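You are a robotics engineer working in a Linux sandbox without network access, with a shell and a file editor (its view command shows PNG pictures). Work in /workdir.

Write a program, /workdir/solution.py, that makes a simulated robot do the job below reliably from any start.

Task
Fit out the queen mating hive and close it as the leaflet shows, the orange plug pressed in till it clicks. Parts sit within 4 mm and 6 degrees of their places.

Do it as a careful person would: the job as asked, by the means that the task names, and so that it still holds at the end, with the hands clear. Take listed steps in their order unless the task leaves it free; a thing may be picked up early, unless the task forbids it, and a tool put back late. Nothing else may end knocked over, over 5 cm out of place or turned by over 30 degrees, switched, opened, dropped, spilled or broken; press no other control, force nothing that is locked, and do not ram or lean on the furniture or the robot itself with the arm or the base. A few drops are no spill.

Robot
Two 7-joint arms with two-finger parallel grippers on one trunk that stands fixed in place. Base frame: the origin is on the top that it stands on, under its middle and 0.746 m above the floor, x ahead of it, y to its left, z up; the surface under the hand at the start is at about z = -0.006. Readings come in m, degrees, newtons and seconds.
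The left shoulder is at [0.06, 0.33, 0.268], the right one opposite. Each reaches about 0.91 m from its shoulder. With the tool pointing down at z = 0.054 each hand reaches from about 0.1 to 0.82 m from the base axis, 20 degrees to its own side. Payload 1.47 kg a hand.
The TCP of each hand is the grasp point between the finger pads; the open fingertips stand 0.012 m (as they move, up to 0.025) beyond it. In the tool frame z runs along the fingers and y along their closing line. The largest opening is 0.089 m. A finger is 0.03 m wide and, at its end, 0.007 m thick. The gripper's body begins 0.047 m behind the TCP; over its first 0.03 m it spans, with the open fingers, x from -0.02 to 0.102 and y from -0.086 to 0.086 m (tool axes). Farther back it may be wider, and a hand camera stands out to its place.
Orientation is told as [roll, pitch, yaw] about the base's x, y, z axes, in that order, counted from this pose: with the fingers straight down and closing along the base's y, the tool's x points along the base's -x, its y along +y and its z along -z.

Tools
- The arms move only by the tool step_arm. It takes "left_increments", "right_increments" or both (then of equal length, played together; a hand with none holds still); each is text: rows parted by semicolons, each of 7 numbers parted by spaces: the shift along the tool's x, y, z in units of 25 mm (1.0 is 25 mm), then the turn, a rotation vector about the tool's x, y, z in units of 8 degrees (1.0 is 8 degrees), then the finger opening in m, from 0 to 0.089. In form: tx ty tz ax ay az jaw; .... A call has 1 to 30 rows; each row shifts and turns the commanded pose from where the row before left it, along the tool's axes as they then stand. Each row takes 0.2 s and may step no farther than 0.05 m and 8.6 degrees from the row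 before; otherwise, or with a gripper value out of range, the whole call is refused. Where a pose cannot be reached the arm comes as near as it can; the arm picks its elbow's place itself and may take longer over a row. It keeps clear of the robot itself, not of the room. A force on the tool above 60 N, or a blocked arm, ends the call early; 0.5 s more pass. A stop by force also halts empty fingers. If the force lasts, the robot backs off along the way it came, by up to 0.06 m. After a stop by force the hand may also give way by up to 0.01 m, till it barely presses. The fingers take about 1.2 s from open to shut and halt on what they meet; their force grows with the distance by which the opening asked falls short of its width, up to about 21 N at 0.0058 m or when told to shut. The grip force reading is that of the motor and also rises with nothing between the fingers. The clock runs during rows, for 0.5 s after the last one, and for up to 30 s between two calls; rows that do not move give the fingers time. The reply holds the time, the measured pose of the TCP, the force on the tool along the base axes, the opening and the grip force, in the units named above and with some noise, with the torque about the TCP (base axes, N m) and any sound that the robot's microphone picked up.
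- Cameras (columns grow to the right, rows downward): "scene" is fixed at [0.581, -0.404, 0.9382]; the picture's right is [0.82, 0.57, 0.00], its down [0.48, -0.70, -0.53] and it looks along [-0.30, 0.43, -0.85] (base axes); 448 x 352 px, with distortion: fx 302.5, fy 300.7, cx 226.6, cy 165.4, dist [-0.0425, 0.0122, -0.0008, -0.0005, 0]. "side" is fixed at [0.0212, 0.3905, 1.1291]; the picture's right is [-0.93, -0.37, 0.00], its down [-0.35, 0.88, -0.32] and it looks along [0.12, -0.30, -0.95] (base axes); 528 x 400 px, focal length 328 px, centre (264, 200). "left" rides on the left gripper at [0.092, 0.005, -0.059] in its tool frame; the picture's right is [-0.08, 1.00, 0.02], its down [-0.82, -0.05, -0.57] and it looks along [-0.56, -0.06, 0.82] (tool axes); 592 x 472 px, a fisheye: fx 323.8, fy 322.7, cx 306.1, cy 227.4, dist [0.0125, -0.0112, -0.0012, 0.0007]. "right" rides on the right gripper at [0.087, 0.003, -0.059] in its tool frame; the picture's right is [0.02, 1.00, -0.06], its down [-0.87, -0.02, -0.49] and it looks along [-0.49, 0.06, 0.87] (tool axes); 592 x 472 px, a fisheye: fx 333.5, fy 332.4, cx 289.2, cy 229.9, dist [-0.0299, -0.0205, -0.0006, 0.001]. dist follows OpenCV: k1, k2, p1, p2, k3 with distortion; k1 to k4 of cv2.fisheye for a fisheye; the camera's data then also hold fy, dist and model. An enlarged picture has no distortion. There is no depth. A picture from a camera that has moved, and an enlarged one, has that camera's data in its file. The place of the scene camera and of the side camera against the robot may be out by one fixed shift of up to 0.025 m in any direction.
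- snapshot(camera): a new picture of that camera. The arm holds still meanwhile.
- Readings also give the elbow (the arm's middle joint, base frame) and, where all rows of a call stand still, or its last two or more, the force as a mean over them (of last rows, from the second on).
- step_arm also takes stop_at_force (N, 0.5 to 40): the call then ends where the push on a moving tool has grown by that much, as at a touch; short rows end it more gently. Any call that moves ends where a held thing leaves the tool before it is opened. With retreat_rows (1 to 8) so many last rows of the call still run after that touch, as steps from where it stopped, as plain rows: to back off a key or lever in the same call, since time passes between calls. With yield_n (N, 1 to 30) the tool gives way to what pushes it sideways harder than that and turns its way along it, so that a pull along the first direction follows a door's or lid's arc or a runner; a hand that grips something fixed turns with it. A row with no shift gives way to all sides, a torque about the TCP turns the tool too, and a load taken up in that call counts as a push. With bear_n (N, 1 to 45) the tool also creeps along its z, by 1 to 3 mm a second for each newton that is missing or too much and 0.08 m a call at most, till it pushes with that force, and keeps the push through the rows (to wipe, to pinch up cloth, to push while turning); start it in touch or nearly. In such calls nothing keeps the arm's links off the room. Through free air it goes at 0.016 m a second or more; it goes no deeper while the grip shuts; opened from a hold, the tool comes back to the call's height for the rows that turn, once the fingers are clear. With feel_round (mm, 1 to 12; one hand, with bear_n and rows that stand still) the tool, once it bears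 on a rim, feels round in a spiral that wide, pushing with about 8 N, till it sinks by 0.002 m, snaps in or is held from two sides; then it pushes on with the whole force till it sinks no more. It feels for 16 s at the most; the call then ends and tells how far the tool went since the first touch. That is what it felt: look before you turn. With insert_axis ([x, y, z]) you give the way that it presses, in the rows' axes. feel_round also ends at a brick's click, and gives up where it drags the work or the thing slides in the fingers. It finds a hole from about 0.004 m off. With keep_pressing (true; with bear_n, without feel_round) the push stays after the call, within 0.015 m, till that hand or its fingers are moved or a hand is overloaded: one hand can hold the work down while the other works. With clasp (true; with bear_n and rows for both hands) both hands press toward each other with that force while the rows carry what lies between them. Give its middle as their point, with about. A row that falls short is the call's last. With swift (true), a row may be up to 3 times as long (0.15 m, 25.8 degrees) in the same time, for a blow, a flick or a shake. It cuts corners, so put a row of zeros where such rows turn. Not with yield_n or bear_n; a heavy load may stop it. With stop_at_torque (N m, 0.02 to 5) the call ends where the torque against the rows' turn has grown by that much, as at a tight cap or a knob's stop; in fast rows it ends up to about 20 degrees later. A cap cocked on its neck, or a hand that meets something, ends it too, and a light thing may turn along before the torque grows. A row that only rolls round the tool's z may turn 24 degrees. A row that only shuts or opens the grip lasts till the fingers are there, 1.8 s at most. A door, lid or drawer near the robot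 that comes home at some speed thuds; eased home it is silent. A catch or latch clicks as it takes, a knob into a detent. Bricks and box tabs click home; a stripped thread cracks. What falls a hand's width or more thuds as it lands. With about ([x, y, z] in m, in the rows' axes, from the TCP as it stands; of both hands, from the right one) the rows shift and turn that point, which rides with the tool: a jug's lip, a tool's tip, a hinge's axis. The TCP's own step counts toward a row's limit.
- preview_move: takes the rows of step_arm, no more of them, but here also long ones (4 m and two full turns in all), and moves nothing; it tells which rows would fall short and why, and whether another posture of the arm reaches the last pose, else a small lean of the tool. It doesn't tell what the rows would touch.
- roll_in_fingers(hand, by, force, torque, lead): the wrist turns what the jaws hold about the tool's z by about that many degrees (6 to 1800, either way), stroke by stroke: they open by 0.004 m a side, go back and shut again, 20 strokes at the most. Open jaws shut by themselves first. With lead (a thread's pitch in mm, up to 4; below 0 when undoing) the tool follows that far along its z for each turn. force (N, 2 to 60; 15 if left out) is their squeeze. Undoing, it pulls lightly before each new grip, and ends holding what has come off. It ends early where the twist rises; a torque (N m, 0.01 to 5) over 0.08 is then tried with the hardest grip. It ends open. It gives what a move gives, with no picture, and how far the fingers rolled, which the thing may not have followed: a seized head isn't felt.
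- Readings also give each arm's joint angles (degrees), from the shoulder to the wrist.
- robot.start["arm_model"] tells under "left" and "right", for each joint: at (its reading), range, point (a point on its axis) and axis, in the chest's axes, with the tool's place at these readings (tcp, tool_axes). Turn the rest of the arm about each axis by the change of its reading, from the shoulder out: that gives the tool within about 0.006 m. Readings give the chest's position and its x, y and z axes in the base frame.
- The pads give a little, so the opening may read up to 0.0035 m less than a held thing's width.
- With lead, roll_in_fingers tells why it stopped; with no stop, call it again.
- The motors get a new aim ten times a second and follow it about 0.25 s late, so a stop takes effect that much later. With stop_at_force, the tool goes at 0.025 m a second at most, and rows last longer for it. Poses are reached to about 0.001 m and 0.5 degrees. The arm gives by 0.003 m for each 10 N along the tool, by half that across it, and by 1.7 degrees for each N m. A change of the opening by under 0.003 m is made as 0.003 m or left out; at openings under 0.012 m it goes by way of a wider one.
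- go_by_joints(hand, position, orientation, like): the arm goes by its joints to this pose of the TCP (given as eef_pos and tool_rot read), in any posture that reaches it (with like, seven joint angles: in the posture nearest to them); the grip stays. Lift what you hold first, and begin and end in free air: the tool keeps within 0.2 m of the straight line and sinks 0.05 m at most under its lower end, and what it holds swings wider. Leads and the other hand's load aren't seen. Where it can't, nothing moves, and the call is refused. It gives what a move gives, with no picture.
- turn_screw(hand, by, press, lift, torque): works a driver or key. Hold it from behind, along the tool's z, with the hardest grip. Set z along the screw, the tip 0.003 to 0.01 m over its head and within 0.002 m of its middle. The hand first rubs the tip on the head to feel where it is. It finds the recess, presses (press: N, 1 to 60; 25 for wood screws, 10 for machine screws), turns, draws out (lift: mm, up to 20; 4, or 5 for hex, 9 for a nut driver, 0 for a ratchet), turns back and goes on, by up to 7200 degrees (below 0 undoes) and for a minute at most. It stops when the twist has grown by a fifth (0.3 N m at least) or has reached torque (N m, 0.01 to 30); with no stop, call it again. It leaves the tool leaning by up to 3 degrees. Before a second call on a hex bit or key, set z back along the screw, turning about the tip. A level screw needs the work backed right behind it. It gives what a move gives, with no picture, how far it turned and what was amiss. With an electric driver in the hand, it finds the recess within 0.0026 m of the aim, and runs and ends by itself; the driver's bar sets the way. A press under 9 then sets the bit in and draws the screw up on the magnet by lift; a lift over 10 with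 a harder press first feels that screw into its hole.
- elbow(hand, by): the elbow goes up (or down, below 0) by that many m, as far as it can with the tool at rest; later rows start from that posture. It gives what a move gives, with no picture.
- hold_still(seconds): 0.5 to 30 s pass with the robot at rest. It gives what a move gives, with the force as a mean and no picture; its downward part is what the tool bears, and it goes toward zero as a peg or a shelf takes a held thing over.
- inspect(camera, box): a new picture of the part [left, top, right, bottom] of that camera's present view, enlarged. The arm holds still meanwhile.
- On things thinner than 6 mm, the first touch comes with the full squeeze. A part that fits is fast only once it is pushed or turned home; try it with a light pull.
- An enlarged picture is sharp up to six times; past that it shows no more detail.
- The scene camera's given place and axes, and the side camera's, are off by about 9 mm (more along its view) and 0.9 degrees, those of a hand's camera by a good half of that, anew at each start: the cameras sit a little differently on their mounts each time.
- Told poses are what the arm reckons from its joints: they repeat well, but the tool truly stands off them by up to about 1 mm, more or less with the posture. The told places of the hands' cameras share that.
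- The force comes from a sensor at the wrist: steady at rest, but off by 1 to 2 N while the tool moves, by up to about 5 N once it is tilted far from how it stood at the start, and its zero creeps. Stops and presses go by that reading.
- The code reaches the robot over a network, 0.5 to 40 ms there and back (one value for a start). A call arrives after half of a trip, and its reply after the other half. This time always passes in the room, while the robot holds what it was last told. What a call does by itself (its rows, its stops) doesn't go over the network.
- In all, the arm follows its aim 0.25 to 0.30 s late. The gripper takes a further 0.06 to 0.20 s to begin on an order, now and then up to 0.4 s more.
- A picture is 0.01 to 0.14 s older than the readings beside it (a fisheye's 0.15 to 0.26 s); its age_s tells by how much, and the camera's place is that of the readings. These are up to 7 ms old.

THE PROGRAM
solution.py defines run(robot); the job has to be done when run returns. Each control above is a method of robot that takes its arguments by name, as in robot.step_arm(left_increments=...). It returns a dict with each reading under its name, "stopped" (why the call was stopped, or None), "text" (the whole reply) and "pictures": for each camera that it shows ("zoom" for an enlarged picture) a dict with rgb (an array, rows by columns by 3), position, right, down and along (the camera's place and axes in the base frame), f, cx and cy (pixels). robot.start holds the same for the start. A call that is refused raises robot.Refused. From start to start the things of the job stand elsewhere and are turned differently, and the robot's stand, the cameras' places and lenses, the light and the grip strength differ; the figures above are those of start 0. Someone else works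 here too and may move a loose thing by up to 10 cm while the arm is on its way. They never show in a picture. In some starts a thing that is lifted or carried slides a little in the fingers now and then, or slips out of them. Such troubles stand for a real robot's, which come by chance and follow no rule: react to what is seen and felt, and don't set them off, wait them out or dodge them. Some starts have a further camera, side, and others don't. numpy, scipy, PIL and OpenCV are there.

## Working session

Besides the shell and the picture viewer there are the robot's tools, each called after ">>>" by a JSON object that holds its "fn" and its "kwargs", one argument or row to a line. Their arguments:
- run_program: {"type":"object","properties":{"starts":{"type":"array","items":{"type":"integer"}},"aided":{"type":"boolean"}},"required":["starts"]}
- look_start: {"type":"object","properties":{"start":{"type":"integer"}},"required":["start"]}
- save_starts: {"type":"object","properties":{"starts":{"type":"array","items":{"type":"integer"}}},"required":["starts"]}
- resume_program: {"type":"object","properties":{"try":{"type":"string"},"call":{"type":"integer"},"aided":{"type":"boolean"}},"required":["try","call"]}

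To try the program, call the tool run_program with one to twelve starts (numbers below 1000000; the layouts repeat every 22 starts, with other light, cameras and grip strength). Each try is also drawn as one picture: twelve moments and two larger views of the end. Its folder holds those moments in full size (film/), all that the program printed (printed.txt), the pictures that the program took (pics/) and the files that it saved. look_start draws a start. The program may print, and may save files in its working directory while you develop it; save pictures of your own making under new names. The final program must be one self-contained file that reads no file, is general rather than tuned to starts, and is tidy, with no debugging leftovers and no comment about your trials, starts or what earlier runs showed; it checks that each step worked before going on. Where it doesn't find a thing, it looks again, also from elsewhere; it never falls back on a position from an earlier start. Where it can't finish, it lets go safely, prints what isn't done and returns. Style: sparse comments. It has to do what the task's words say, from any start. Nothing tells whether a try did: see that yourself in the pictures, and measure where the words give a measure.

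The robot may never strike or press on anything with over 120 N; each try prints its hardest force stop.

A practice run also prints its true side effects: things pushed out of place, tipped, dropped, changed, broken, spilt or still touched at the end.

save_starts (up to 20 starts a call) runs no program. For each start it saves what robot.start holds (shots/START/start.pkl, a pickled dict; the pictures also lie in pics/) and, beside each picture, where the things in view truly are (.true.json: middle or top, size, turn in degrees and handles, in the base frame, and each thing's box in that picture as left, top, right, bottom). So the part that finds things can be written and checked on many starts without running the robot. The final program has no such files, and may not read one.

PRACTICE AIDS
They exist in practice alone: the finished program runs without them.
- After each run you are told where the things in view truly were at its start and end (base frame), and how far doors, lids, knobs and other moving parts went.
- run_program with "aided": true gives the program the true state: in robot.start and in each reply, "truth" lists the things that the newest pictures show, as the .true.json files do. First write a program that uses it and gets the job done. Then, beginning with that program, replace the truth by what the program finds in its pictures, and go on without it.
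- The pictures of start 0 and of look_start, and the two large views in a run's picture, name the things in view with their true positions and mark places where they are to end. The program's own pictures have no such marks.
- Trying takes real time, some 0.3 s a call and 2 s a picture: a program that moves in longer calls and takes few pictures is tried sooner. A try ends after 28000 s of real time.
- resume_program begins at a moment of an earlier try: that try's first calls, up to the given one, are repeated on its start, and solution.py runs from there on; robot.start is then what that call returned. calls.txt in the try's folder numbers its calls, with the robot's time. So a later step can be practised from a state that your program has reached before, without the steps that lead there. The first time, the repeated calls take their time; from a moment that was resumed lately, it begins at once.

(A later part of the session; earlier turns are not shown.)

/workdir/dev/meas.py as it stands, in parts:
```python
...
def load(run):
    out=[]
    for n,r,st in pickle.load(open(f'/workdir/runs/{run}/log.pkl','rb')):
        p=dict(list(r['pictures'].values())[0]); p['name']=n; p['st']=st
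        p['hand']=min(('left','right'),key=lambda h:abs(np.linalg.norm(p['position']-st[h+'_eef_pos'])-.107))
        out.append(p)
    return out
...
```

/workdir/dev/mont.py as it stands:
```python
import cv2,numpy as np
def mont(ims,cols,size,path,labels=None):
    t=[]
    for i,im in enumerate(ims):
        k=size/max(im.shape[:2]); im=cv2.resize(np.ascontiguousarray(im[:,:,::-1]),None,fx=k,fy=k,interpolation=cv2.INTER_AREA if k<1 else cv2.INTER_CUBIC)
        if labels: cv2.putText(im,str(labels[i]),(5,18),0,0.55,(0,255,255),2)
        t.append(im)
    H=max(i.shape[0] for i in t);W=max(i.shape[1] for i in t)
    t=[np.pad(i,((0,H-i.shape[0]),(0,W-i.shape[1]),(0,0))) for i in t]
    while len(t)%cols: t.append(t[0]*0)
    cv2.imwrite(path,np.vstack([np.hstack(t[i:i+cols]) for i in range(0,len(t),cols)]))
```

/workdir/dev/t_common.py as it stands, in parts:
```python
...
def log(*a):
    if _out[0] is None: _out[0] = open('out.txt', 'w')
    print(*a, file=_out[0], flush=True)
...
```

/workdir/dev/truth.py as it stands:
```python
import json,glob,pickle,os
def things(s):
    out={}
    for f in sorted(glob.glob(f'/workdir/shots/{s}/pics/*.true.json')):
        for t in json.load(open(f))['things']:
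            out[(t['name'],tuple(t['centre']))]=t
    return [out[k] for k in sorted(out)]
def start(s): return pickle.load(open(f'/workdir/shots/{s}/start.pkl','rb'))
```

```bash
cd /workdir; cat dev/meas.py | head -140
```

```text
import pickle,cv2,numpy as np
from scipy.spatial.transform import Rotation as Rot
from scipy.optimize import least_squares
from explib import proj
from mont import mont
np.set_printoptions(precision=2,suppress=True,linewidth=200)
OFF=0.5
def load(run):
    out=[]
    for n,r,st in pickle.load(open(f'/workdir/runs/{run}/log.pkl','rb')):
        p=dict(list(r['pictures'].values())[0]); p['name']=n; p['st']=st
        p['hand']=min(('left','right'),key=lambda h:abs(np.linalg.norm(p['position']-st[h+'_eef_pos'])-.107))
        out.append(p)
    return out
def fixed(p,d):
    A=np.stack([p['right'],p['down'],p['along']],1); q=dict(p)
    q['position']=p['position']+A@d[:3]/1000; A=A@Rot.from_rotvec(np.radians(d[3:])).as_matrix()
    q['right'],q['down'],q['along']=A.T; q['cx']=p['cx']-OFF; q['cy']=p['cy']-OFF; return q
def feat(p):
    if 'F' not in p: p['F']=cv2.GaussianBlur(np.log(p['rgb'].astype(np.float32)+25),(0,0),0.8)
    return p['F']
def find(p,c,P,T,rng,blue=False):
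    u=proj(c,P); t=proj(c,P+T*1e-4)-u; t/=np.linalg.norm(t,axis=1)[:,None]; n=t[:,::-1]*[1,-1]
    k=np.arange(-rng-1,rng+1.01,0.5); F=feat(p)
    S=sum(cv2.remap(F,(u[:,None]+n[:,None]*k[:,None]+a*t[:,None]).astype(np.float32),None,cv2.INTER_LINEAR) for a in(-2,0,2))/3
    g=S[:,2:]-S[:,:-2]; g=np.linalg.norm(g+2*(g-g.mean(2,keepdims=True)),axis=2) if not blue else np.abs(g[...,2]-g[...,0])
    i=np.clip(g.argmax(1),1,g.shape[1]-2); r=np.arange(len(g)); a,b,cc=g[r,i-1],g[r,i],g[r,i+1]
    d=k[1:-1][i]+0.5*np.clip((a-cc)/(2*(a-2*b+cc)-1e-9),-1,1)
    ok=(b>0.02)&(u>rng+3).all(1)&(u<np.array(F.shape[1::-1])-rng-3).all(1)&(b>=a)&(b>=cc)
    return u+n*d[:,None],n,ok
def ortho(c,T,s,z,ext,res=4):
    xs=np.arange(ext[0],ext[1],1/res);ys=np.arange(ext[2],ext[3],1/res)
    X,Y=np.meshgrid(xs,ys);P=np.stack([X.ravel(),Y.ravel(),0*X.ravel()+z],1)*s/1000@T[:3,:3].T+T[:3,3]
    return cv2.remap(c['rgb'],proj(c,P).reshape(len(ys),len(xs),2).astype(np.float32),None,cv2.INTER_CUBIC)
def pose(x,y,z,yaw):
    T=np.eye(4);T[:3,:3]=Rot.from_euler('z',yaw,degrees=True).as_matrix();T[:3,3]=np.array([x,y,z])/1000;return T
def seg(a,b,n=12):
    a,b=np.array(a,float),np.array(b,float); f=np.linspace(.08,.92,n)[:,None]
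    return np.hstack([a+(b-a)*f,np.tile((b-a)/np.linalg.norm(b-a),(n,1))])
def rect(x0,x1,y0,y1,z,n=12): return np.vstack([seg((x0,y0,z),(x1,y0,z),n),seg((x1,y0,z),(x1,y1,z),n),seg((x1,y1,z),(x0,y1,z),n),seg((x0,y1,z),(x0,y0,z),n)])
def grid(im,ext,res=4,step=10):
    im=im.copy()
    for x in range(int(np.ceil(ext[0]/step))*step,int(ext[1]),step):
        u=int((x-ext[0])*res); cv2.line(im,(u,0),(u,8),(255,255,0),1); cv2.line(im,(u,im.shape[0]-8),(u,im.shape[0]),(255,255,0),1)
        if x%20==0: cv2.putText(im,str(x),(u-10,22),0,0.4,(255,255,0),1)
    for y in range(int(np.ceil(ext[2]/step))*step,int(ext[3]),step):
        v=int((y-ext[2])*res); cv2.line(im,(0,v),(8,v),(255,255,0),1)
        if y%20==0: cv2.putText(im,str(y),(10,v+4),0,0.4,(255,255,0),1)
    return im
def inside(B,P):
    return ((P[:,None]>B[None,:,0:6:2])&(P[:,None]<B[None,:,1:6:2])).all(2)
def samples(B,step=4):
    out=[]
    for i,b in enumerate(B):
        for a in range(3):
            n=max(2,int((b[2*a+1]-b[2*a])/step))
            for s1 in(0,1):
                for s2 in(0,1):
                    f=np.zeros((n,3));f[:,a]=(np.arange(n)+.5)/n;f[:,(a+1)%3]=s1;f[:,(a+2)%3]=s2
                    out.append(np.hstack([np.full((n,1),i),np.full((n,1),a),f]))
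    S=np.vstack(out);P=spts(B,S);I=np.eye(3);a=S[:,1].astype(int)
    m=np.stack([(inside(B,P+.3*(u*I[(a+1)%3]+v*I[(a+2)%3]))*B[:,6]).max(1) for u,v in((1,1),(1,-1),(-1,-1),(-1,1))],1)
    flat=((m[:,0]==m[:,1])&(m[:,2]==m[:,3]))|((m[:,0]==m[:,3])&(m[:,1]==m[:,2]))
    return S[~flat&(m==0).any(1)]
def spts(B,S):
    b=B[S[:,0].astype(int)];return b[:,0:6:2]+(b[:,1:6:2]-b[:,0:6:2])*S[:,2:]
def hidden(B,TU,eye,P):
    d=P-eye;d[np.abs(d)<1e-9]=1e-9;h=np.zeros(len(P),bool)
    if len(B):
        t0=(B[None,:,0:6:2]+.15-eye)/d[:,None];t1=(B[None,:,1:6:2]-.15-eye)/d[:,None]
        lo=np.minimum(t0,t1).max(2);hi=np.maximum(t0,t1).min(2);h|=((lo<hi)&(lo<1)&(hi>0)).any(1)
    for x,y,pr in TU:
        for (r0,z0),(r1,z1) in zip(pr[:-1],pr[1:]):
            r=min(r0,r1)-.2
            if abs(z1-z0)<.5 or r<=0: continue
            e=eye[:2]-[x,y];a=(d[:,:2]**2).sum(1);b=d[:,:2]@e;D=b*b-a*(e@e-r*r);q=np.sqrt(np.maximum(D,0))
            ta,tb=(z0+.15-eye[2])/d[:,2],(z1-.15-eye[2])/d[:,2]
            lo=np.maximum((-b-q)/a,np.minimum(ta,tb));hi=np.minimum((-b+q)/a,np.maximum(ta,tb));h|=(D>0)&(lo<hi)&(lo<1)
    return h
def tpts(TU,eye):
    out=[np.zeros((0,7))];ph=np.linspace(0,2*np.pi,32,endpoint=False)
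    for x,y,pr in TU:
        pr=np.array(pr,float);e=eye-[x,y,0];dd=np.hypot(e[0],e[1]);pc=np.arctan2(e[1],e[0])
        N=np.diff(pr,axis=0)[:,::-1]*[1,-1];N/=np.linalg.norm(N,axis=1)[:,None]
        for k in range(1,len(pr)-1):
            r,z=pr[k];fa=[n[0]*(dd*np.cos(ph-pc)-r)+n[1]*(e[2]-z)>0 for n in N[k-1:k+1]]
            ok=(fa[0]!=fa[1])|((N[k-1]@N[k]<.3)&fa[0])
            out.append(np.stack([x+r*np.cos(ph),y+r*np.sin(ph),z+0*ph,-np.sin(ph),np.cos(ph),0*ph,ok],1))
        for k,n in enumerate(N):
            if abs(n[0])<.2: continue
            c=(pr[k,0]-n[1]*(e[2]-pr[k,1])/n[0])/dd
            for sg in(1,-1):
                a=pc+sg*np.arccos(np.clip(c,-1,1));E=seg(*[(x+r*np.cos(a),y+r*np.sin(a),z) for r,z in pr[k:k+2]],n=6 if n[0]>.9 else 1)
                out.append(np.hstack([E,np.full((len(E),1),abs(c)<1 and n[0]>0)]))
    return np.vstack(out)
def shapefit(V,cal,build,dims,fixed_dims,P0,s,rngs=(6,4,3,2,1.5,1,1,.8),pv=(0.7,0.1),pfree=(1,1,0,0,0,1),pw=0.3):
    names=list(dims);nd=len(names);nv=len(V)
    x=np.concatenate([[dims[n] for n in names],np.zeros(6),np.zeros(6*nv)]);x0=x.copy()
    def parts(x):
        B,TU=build(**dict(zip(names,x[:nd])),**fixed_dims);B=np.array([list(b)+[1]*(7-len(b)) for b in B],float).reshape(-1,7)
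        T=P0.copy();T[:3,3]+=x[nd:nd+3]/1000;T[:3,:3]=Rot.from_rotvec(np.radians(x[nd+3:nd+6])).as_matrix()@T[:3,:3]
        return B,TU,T
    def cam(i,x): return fixed(V[i],cal[V[i]['hand']]+x[nd+6+6*i:nd+12+6*i])
    def pts(B,TU,T,S,c):
        eye=(c['position']-T[:3,3])@T[:3,:3]*1000/s;E=tpts(TU,eye)
        if len(B): E=np.vstack([np.hstack([spts(B,S),np.eye(3)[S[:,1].astype(int)],np.ones((len(S),1))]),E])
        return eye,E,E[:,:3]*s/1000@T[:3,:3].T+T[:3,3]
    for rng in rngs:
        B,TU,T=parts(x);S=samples(B) if len(B) else None;M=[]
        for i,p in enumerate(V):
            c=cam(i,x);eye,E,W=pts(B,TU,T,S,c);k=np.median((W-c['position'])@c['along'])*1000/p['f']
            u,n,ok=find(p,c,W,E[:,3:6]@T[:3,:3].T,max(2,int(rng/k)))
            vis=(E[:,6]>0)&~hidden(B,TU,eye,E[:,:3]);M.append((u,n,ok&vis,k,vis))
        def res(x,only=None):
            B,TU,T=parts(x);o=[]
            for i,(u,n,ok,k,_) in enumerate(M):
                if only is not None and i!=only: o.append(base[i]);continue
                c=cam(i,x);o.append(((proj(c,pts(B,TU,T,S,c)[2][ok])-u[ok])*n[ok]).sum(1)*k)
            return o
        base=res(x);r=np.concatenate(base)
        J=np.stack([(np.concatenate(res(x+1e-2*np.eye(len(x))[j],None if j<nd+6 else (j-nd-6)//6))-r)/1e-2 for j in range(len(x))],1)
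        pr=np.concatenate([np.full(nd,pw*rng**2),[1e-4 if f else 1e5 for f in pfree],np.tile(np.repeat(1/np.array(pv)**2,3),nv)*rng**2]);d=0*x
        for it in range(8):
            w=1/(1+((r+J@d)/(rng*.25))**2)**2
            d=-np.linalg.solve(J.T@(J*w[:,None])+np.diag(pr),J.T@(w*r)+pr*(x-x0))
        x=x+d
    B,TU,T=parts(x)
    print({n:round(float(v),2) for n,v in zip(names,x)},'pose',T[:3,3]*1000,Rot.from_matrix(T[:3,:3]).as_euler('xyz',degrees=True),'res',np.median(np.abs(r))*1.5)
    print('view corr rms',x[nd+6:].reshape(-1,6).std(0),'mean',x[nd+6:].reshape(-1,6).mean(0))
    ims=[]
    for i,p in enumerate(V):
        c=cam(i,x);im=cv2.resize(p['rgb'],None,fx=2,fy=2,interpolation=cv2.INTER_CUBIC)
        for q in proj(c,pts(B,TU,T,S,c)[2][M[i][4]]): cv2.circle(im,tuple(np.round(np.clip(q,-1e4,1e4)*2+.5).astype(int).tolist()),2,(255,0,255),-1)
        ims.append(im)
    return ims,[cam(i,x) for i in range(nv)],T
def sym(b):  return [b,(-b[1],-b[0],*b[2:])]
def symy(b): return [b,(b[0],b[1],-b[3],-b[2],*b[4:])]
x=pickle.load(open('/workdir/dev/cal0.pkl','rb'));CAL={'right':x[8:14],'left':x[14:20]}
```

```bash
cd /workdir && cat > dev/v0.py <<'E'
import pickle,sys
sys.path.insert(0,'/workdir/dev')
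from mont import mont
d,T,st=pickle.load(open(f'/workdir/runs/015_start{sys.argv[1]}/log.pkl','rb'))
mont([p['rgb'] for t,s,p,r in d if t=='survey'],4,480,'/workdir/view/a.png',[s for t,s,p,r in d if t=='survey'])
mont([p['rgb'] for t,s,p,r in d if t=='box'],5,380,'/workdir/view/b.png',[s for t,s,p,r in d if t=='box'])
print({k:(v if k!='rgb' else v.shape) for k,v in d[0][2].items()})
print({k:(v if k!='rgb' else v.shape) for k,v in d[5][2].items()})
print(T[0])
E
python3 dev/v0.py 27
```

```text
{'position': array([0.2138, 0.5808, 0.5488]), 'right': array([ 0.8235, -0.5673, -0.0085]), 'down': array([-0.5467, -0.7973,  0.2558]), 'along': array([-0.1519, -0.206 , -0.9667]), 'f': 340.8, 'cx': 305.8, 'cy': 241.7, 'fy': 339.7, 'dist': array([-0.0356, -0.0165, -0.0022,  0.0004]), 'model': 'fisheye', 'age_s': 0.237, 'rgb': (472, 592, 3)}
{'position': array([ 0.3568, -0.105 ,  0.4439]), 'right': array([-0.8234,  0.5673,  0.0178]), 'down': array([0.4744, 0.6708, 0.5701]), 'along': array([ 0.3114,  0.4778, -0.8214]), 'f': 502.9, 'cx': 299.1, 'cy': 444.4, 'age_s': 0.232, 'rgb': (592, 592, 3)}
{'name': 'blue hive box', 'centre': [0.433, 0.032, 0.064], 'size': [0.27, 0.183, 0.128], 'yaw': -178.0, 'tilt': 0, 'foot_top_z': [0.0, 0.128]}
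```

View /workdir/view/a.png

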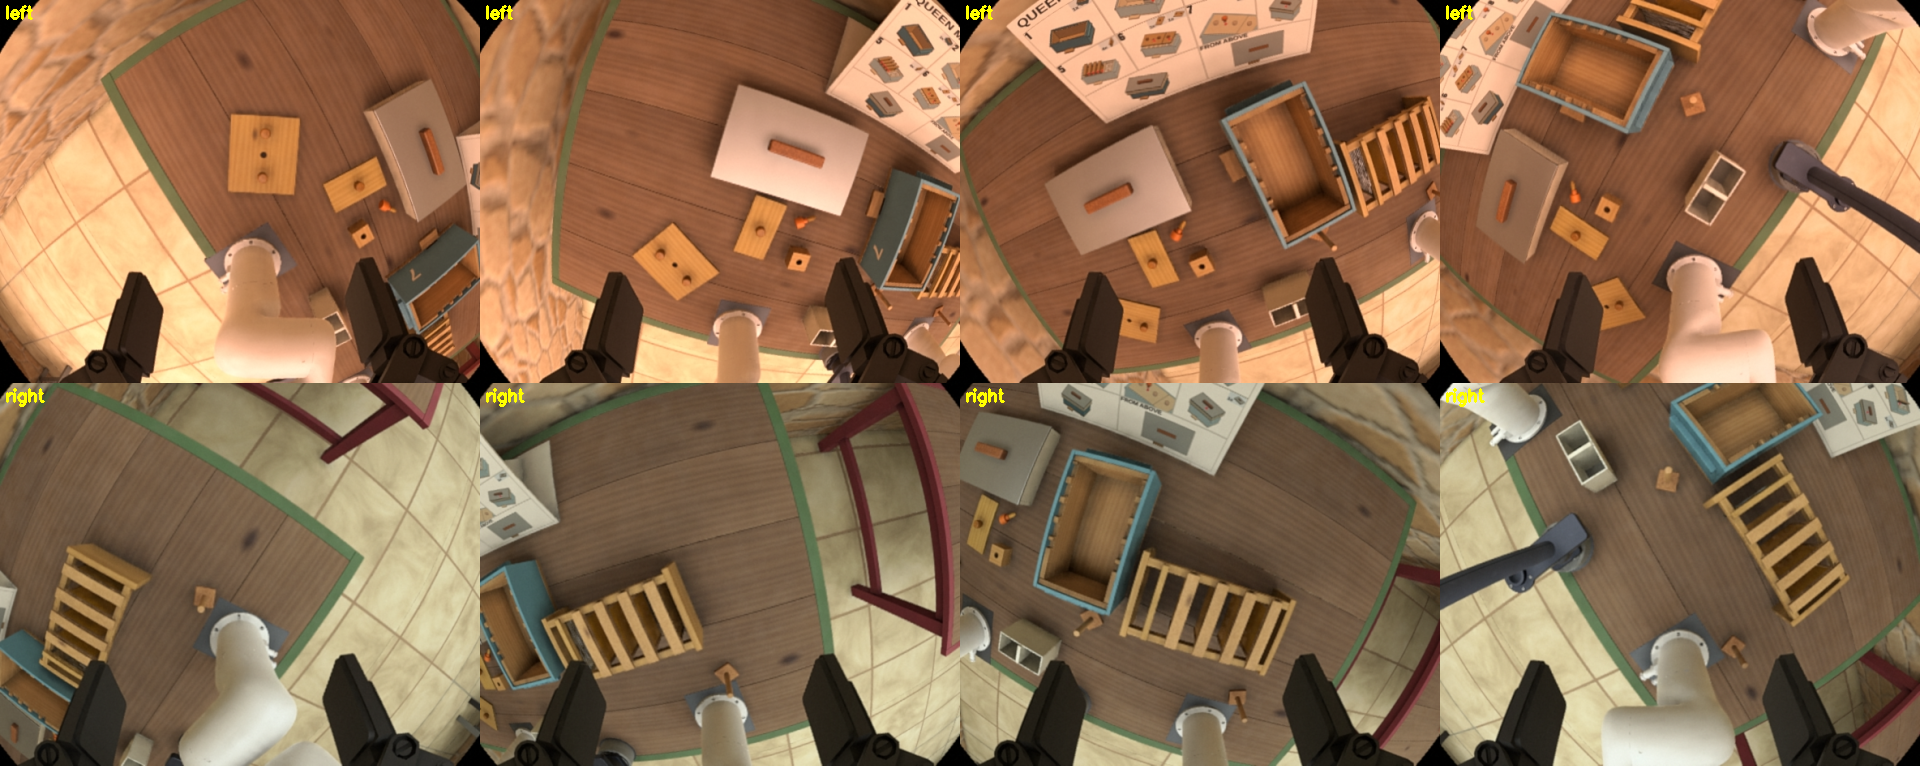

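View /workdir/view/b.png

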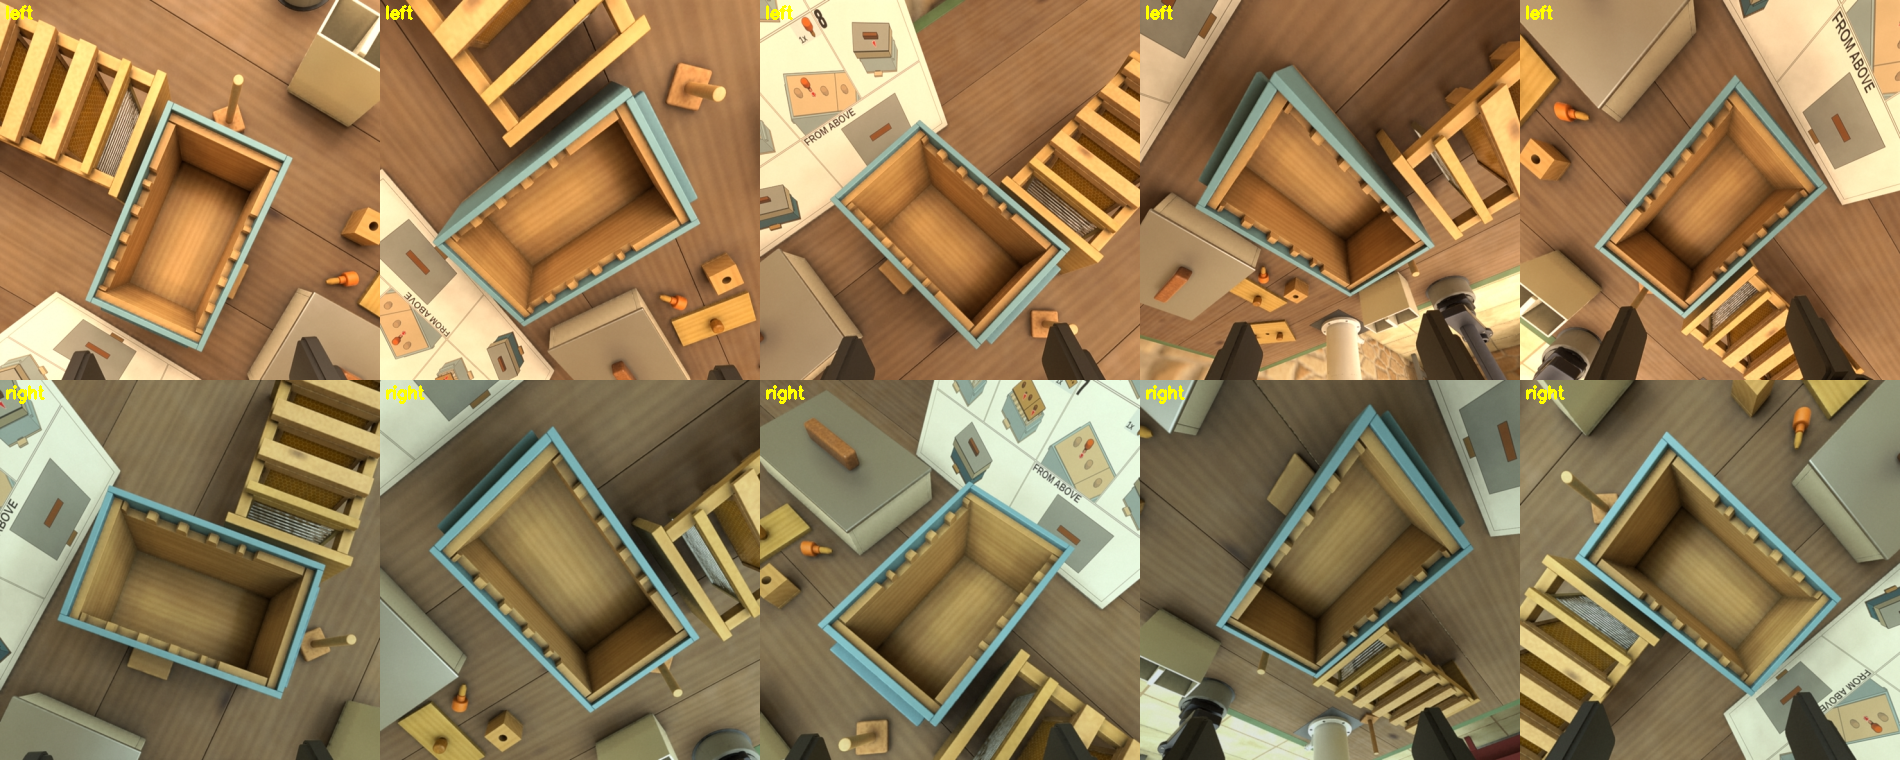

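```bash
cd /workdir && cat > dev/v1.py <<'E'
import sys,pickle,collections
sys.path.insert(0,'/workdir/dev')
import numpy as np
from truth import *
from mont import mont
L=[];tl=collections.defaultdict(list)
for s in range(40):
    for t in things(s):
        tl[t['name']].append(t['tilt'])
        if 'leaf' in t['name'] and s<22: L.append([*t['centre'],*t['size'],t['yaw'],t['tilt']])
np.set_printoptions(precision=3,suppress=True,linewidth=200)
L=np.array(L);print(L.min(0),L.max(0));print((L[:,4]/L[:,3]).round(2),(L[:,5]/L[:,3]).round(2))
for k,v in tl.items(): print(k,sorted(collections.Counter(v).items()))
mont([start(s)['pictures']['right']['rgb'] for s in range(22,40)],6,320,'/workdir/view/a.png',list(range(22,40)))
E
python3 dev/v1.py
```

```text
[  0.62   -0.194   0.124   0.413   0.189   0.261 -99.      0.   ] [  0.738   0.215   0.142   0.45    0.206   0.284 -84.      0.   ]
[0.46 0.46 0.46 0.46 0.46 0.46 0.46 0.46 0.46 0.46 0.46 0.46 0.46 0.46 0.46 0.46] [0.63 0.63 0.63 0.63 0.63 0.63 0.63 0.63 0.63 0.63 0.63 0.63 0.63 0.63 0.63 0.63]
blue hive box [(0, 40)]
comb frame [(0, 158), (2, 2)]
cork float [(0, 80)]
crown board [(0, 40)]
frame stand [(0, 40)]
hive roof [(0, 40)]
leaflet [(0, 31)]
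narrow feeder lid [(0, 40)]
orange queen cell plug [(75, 13), (91, 27)]
plug block [(0, 19), (90, 20)]
white syrup feeder [(0, 40)]
wire queen excluder [(0, 39), (1, 1)]
```

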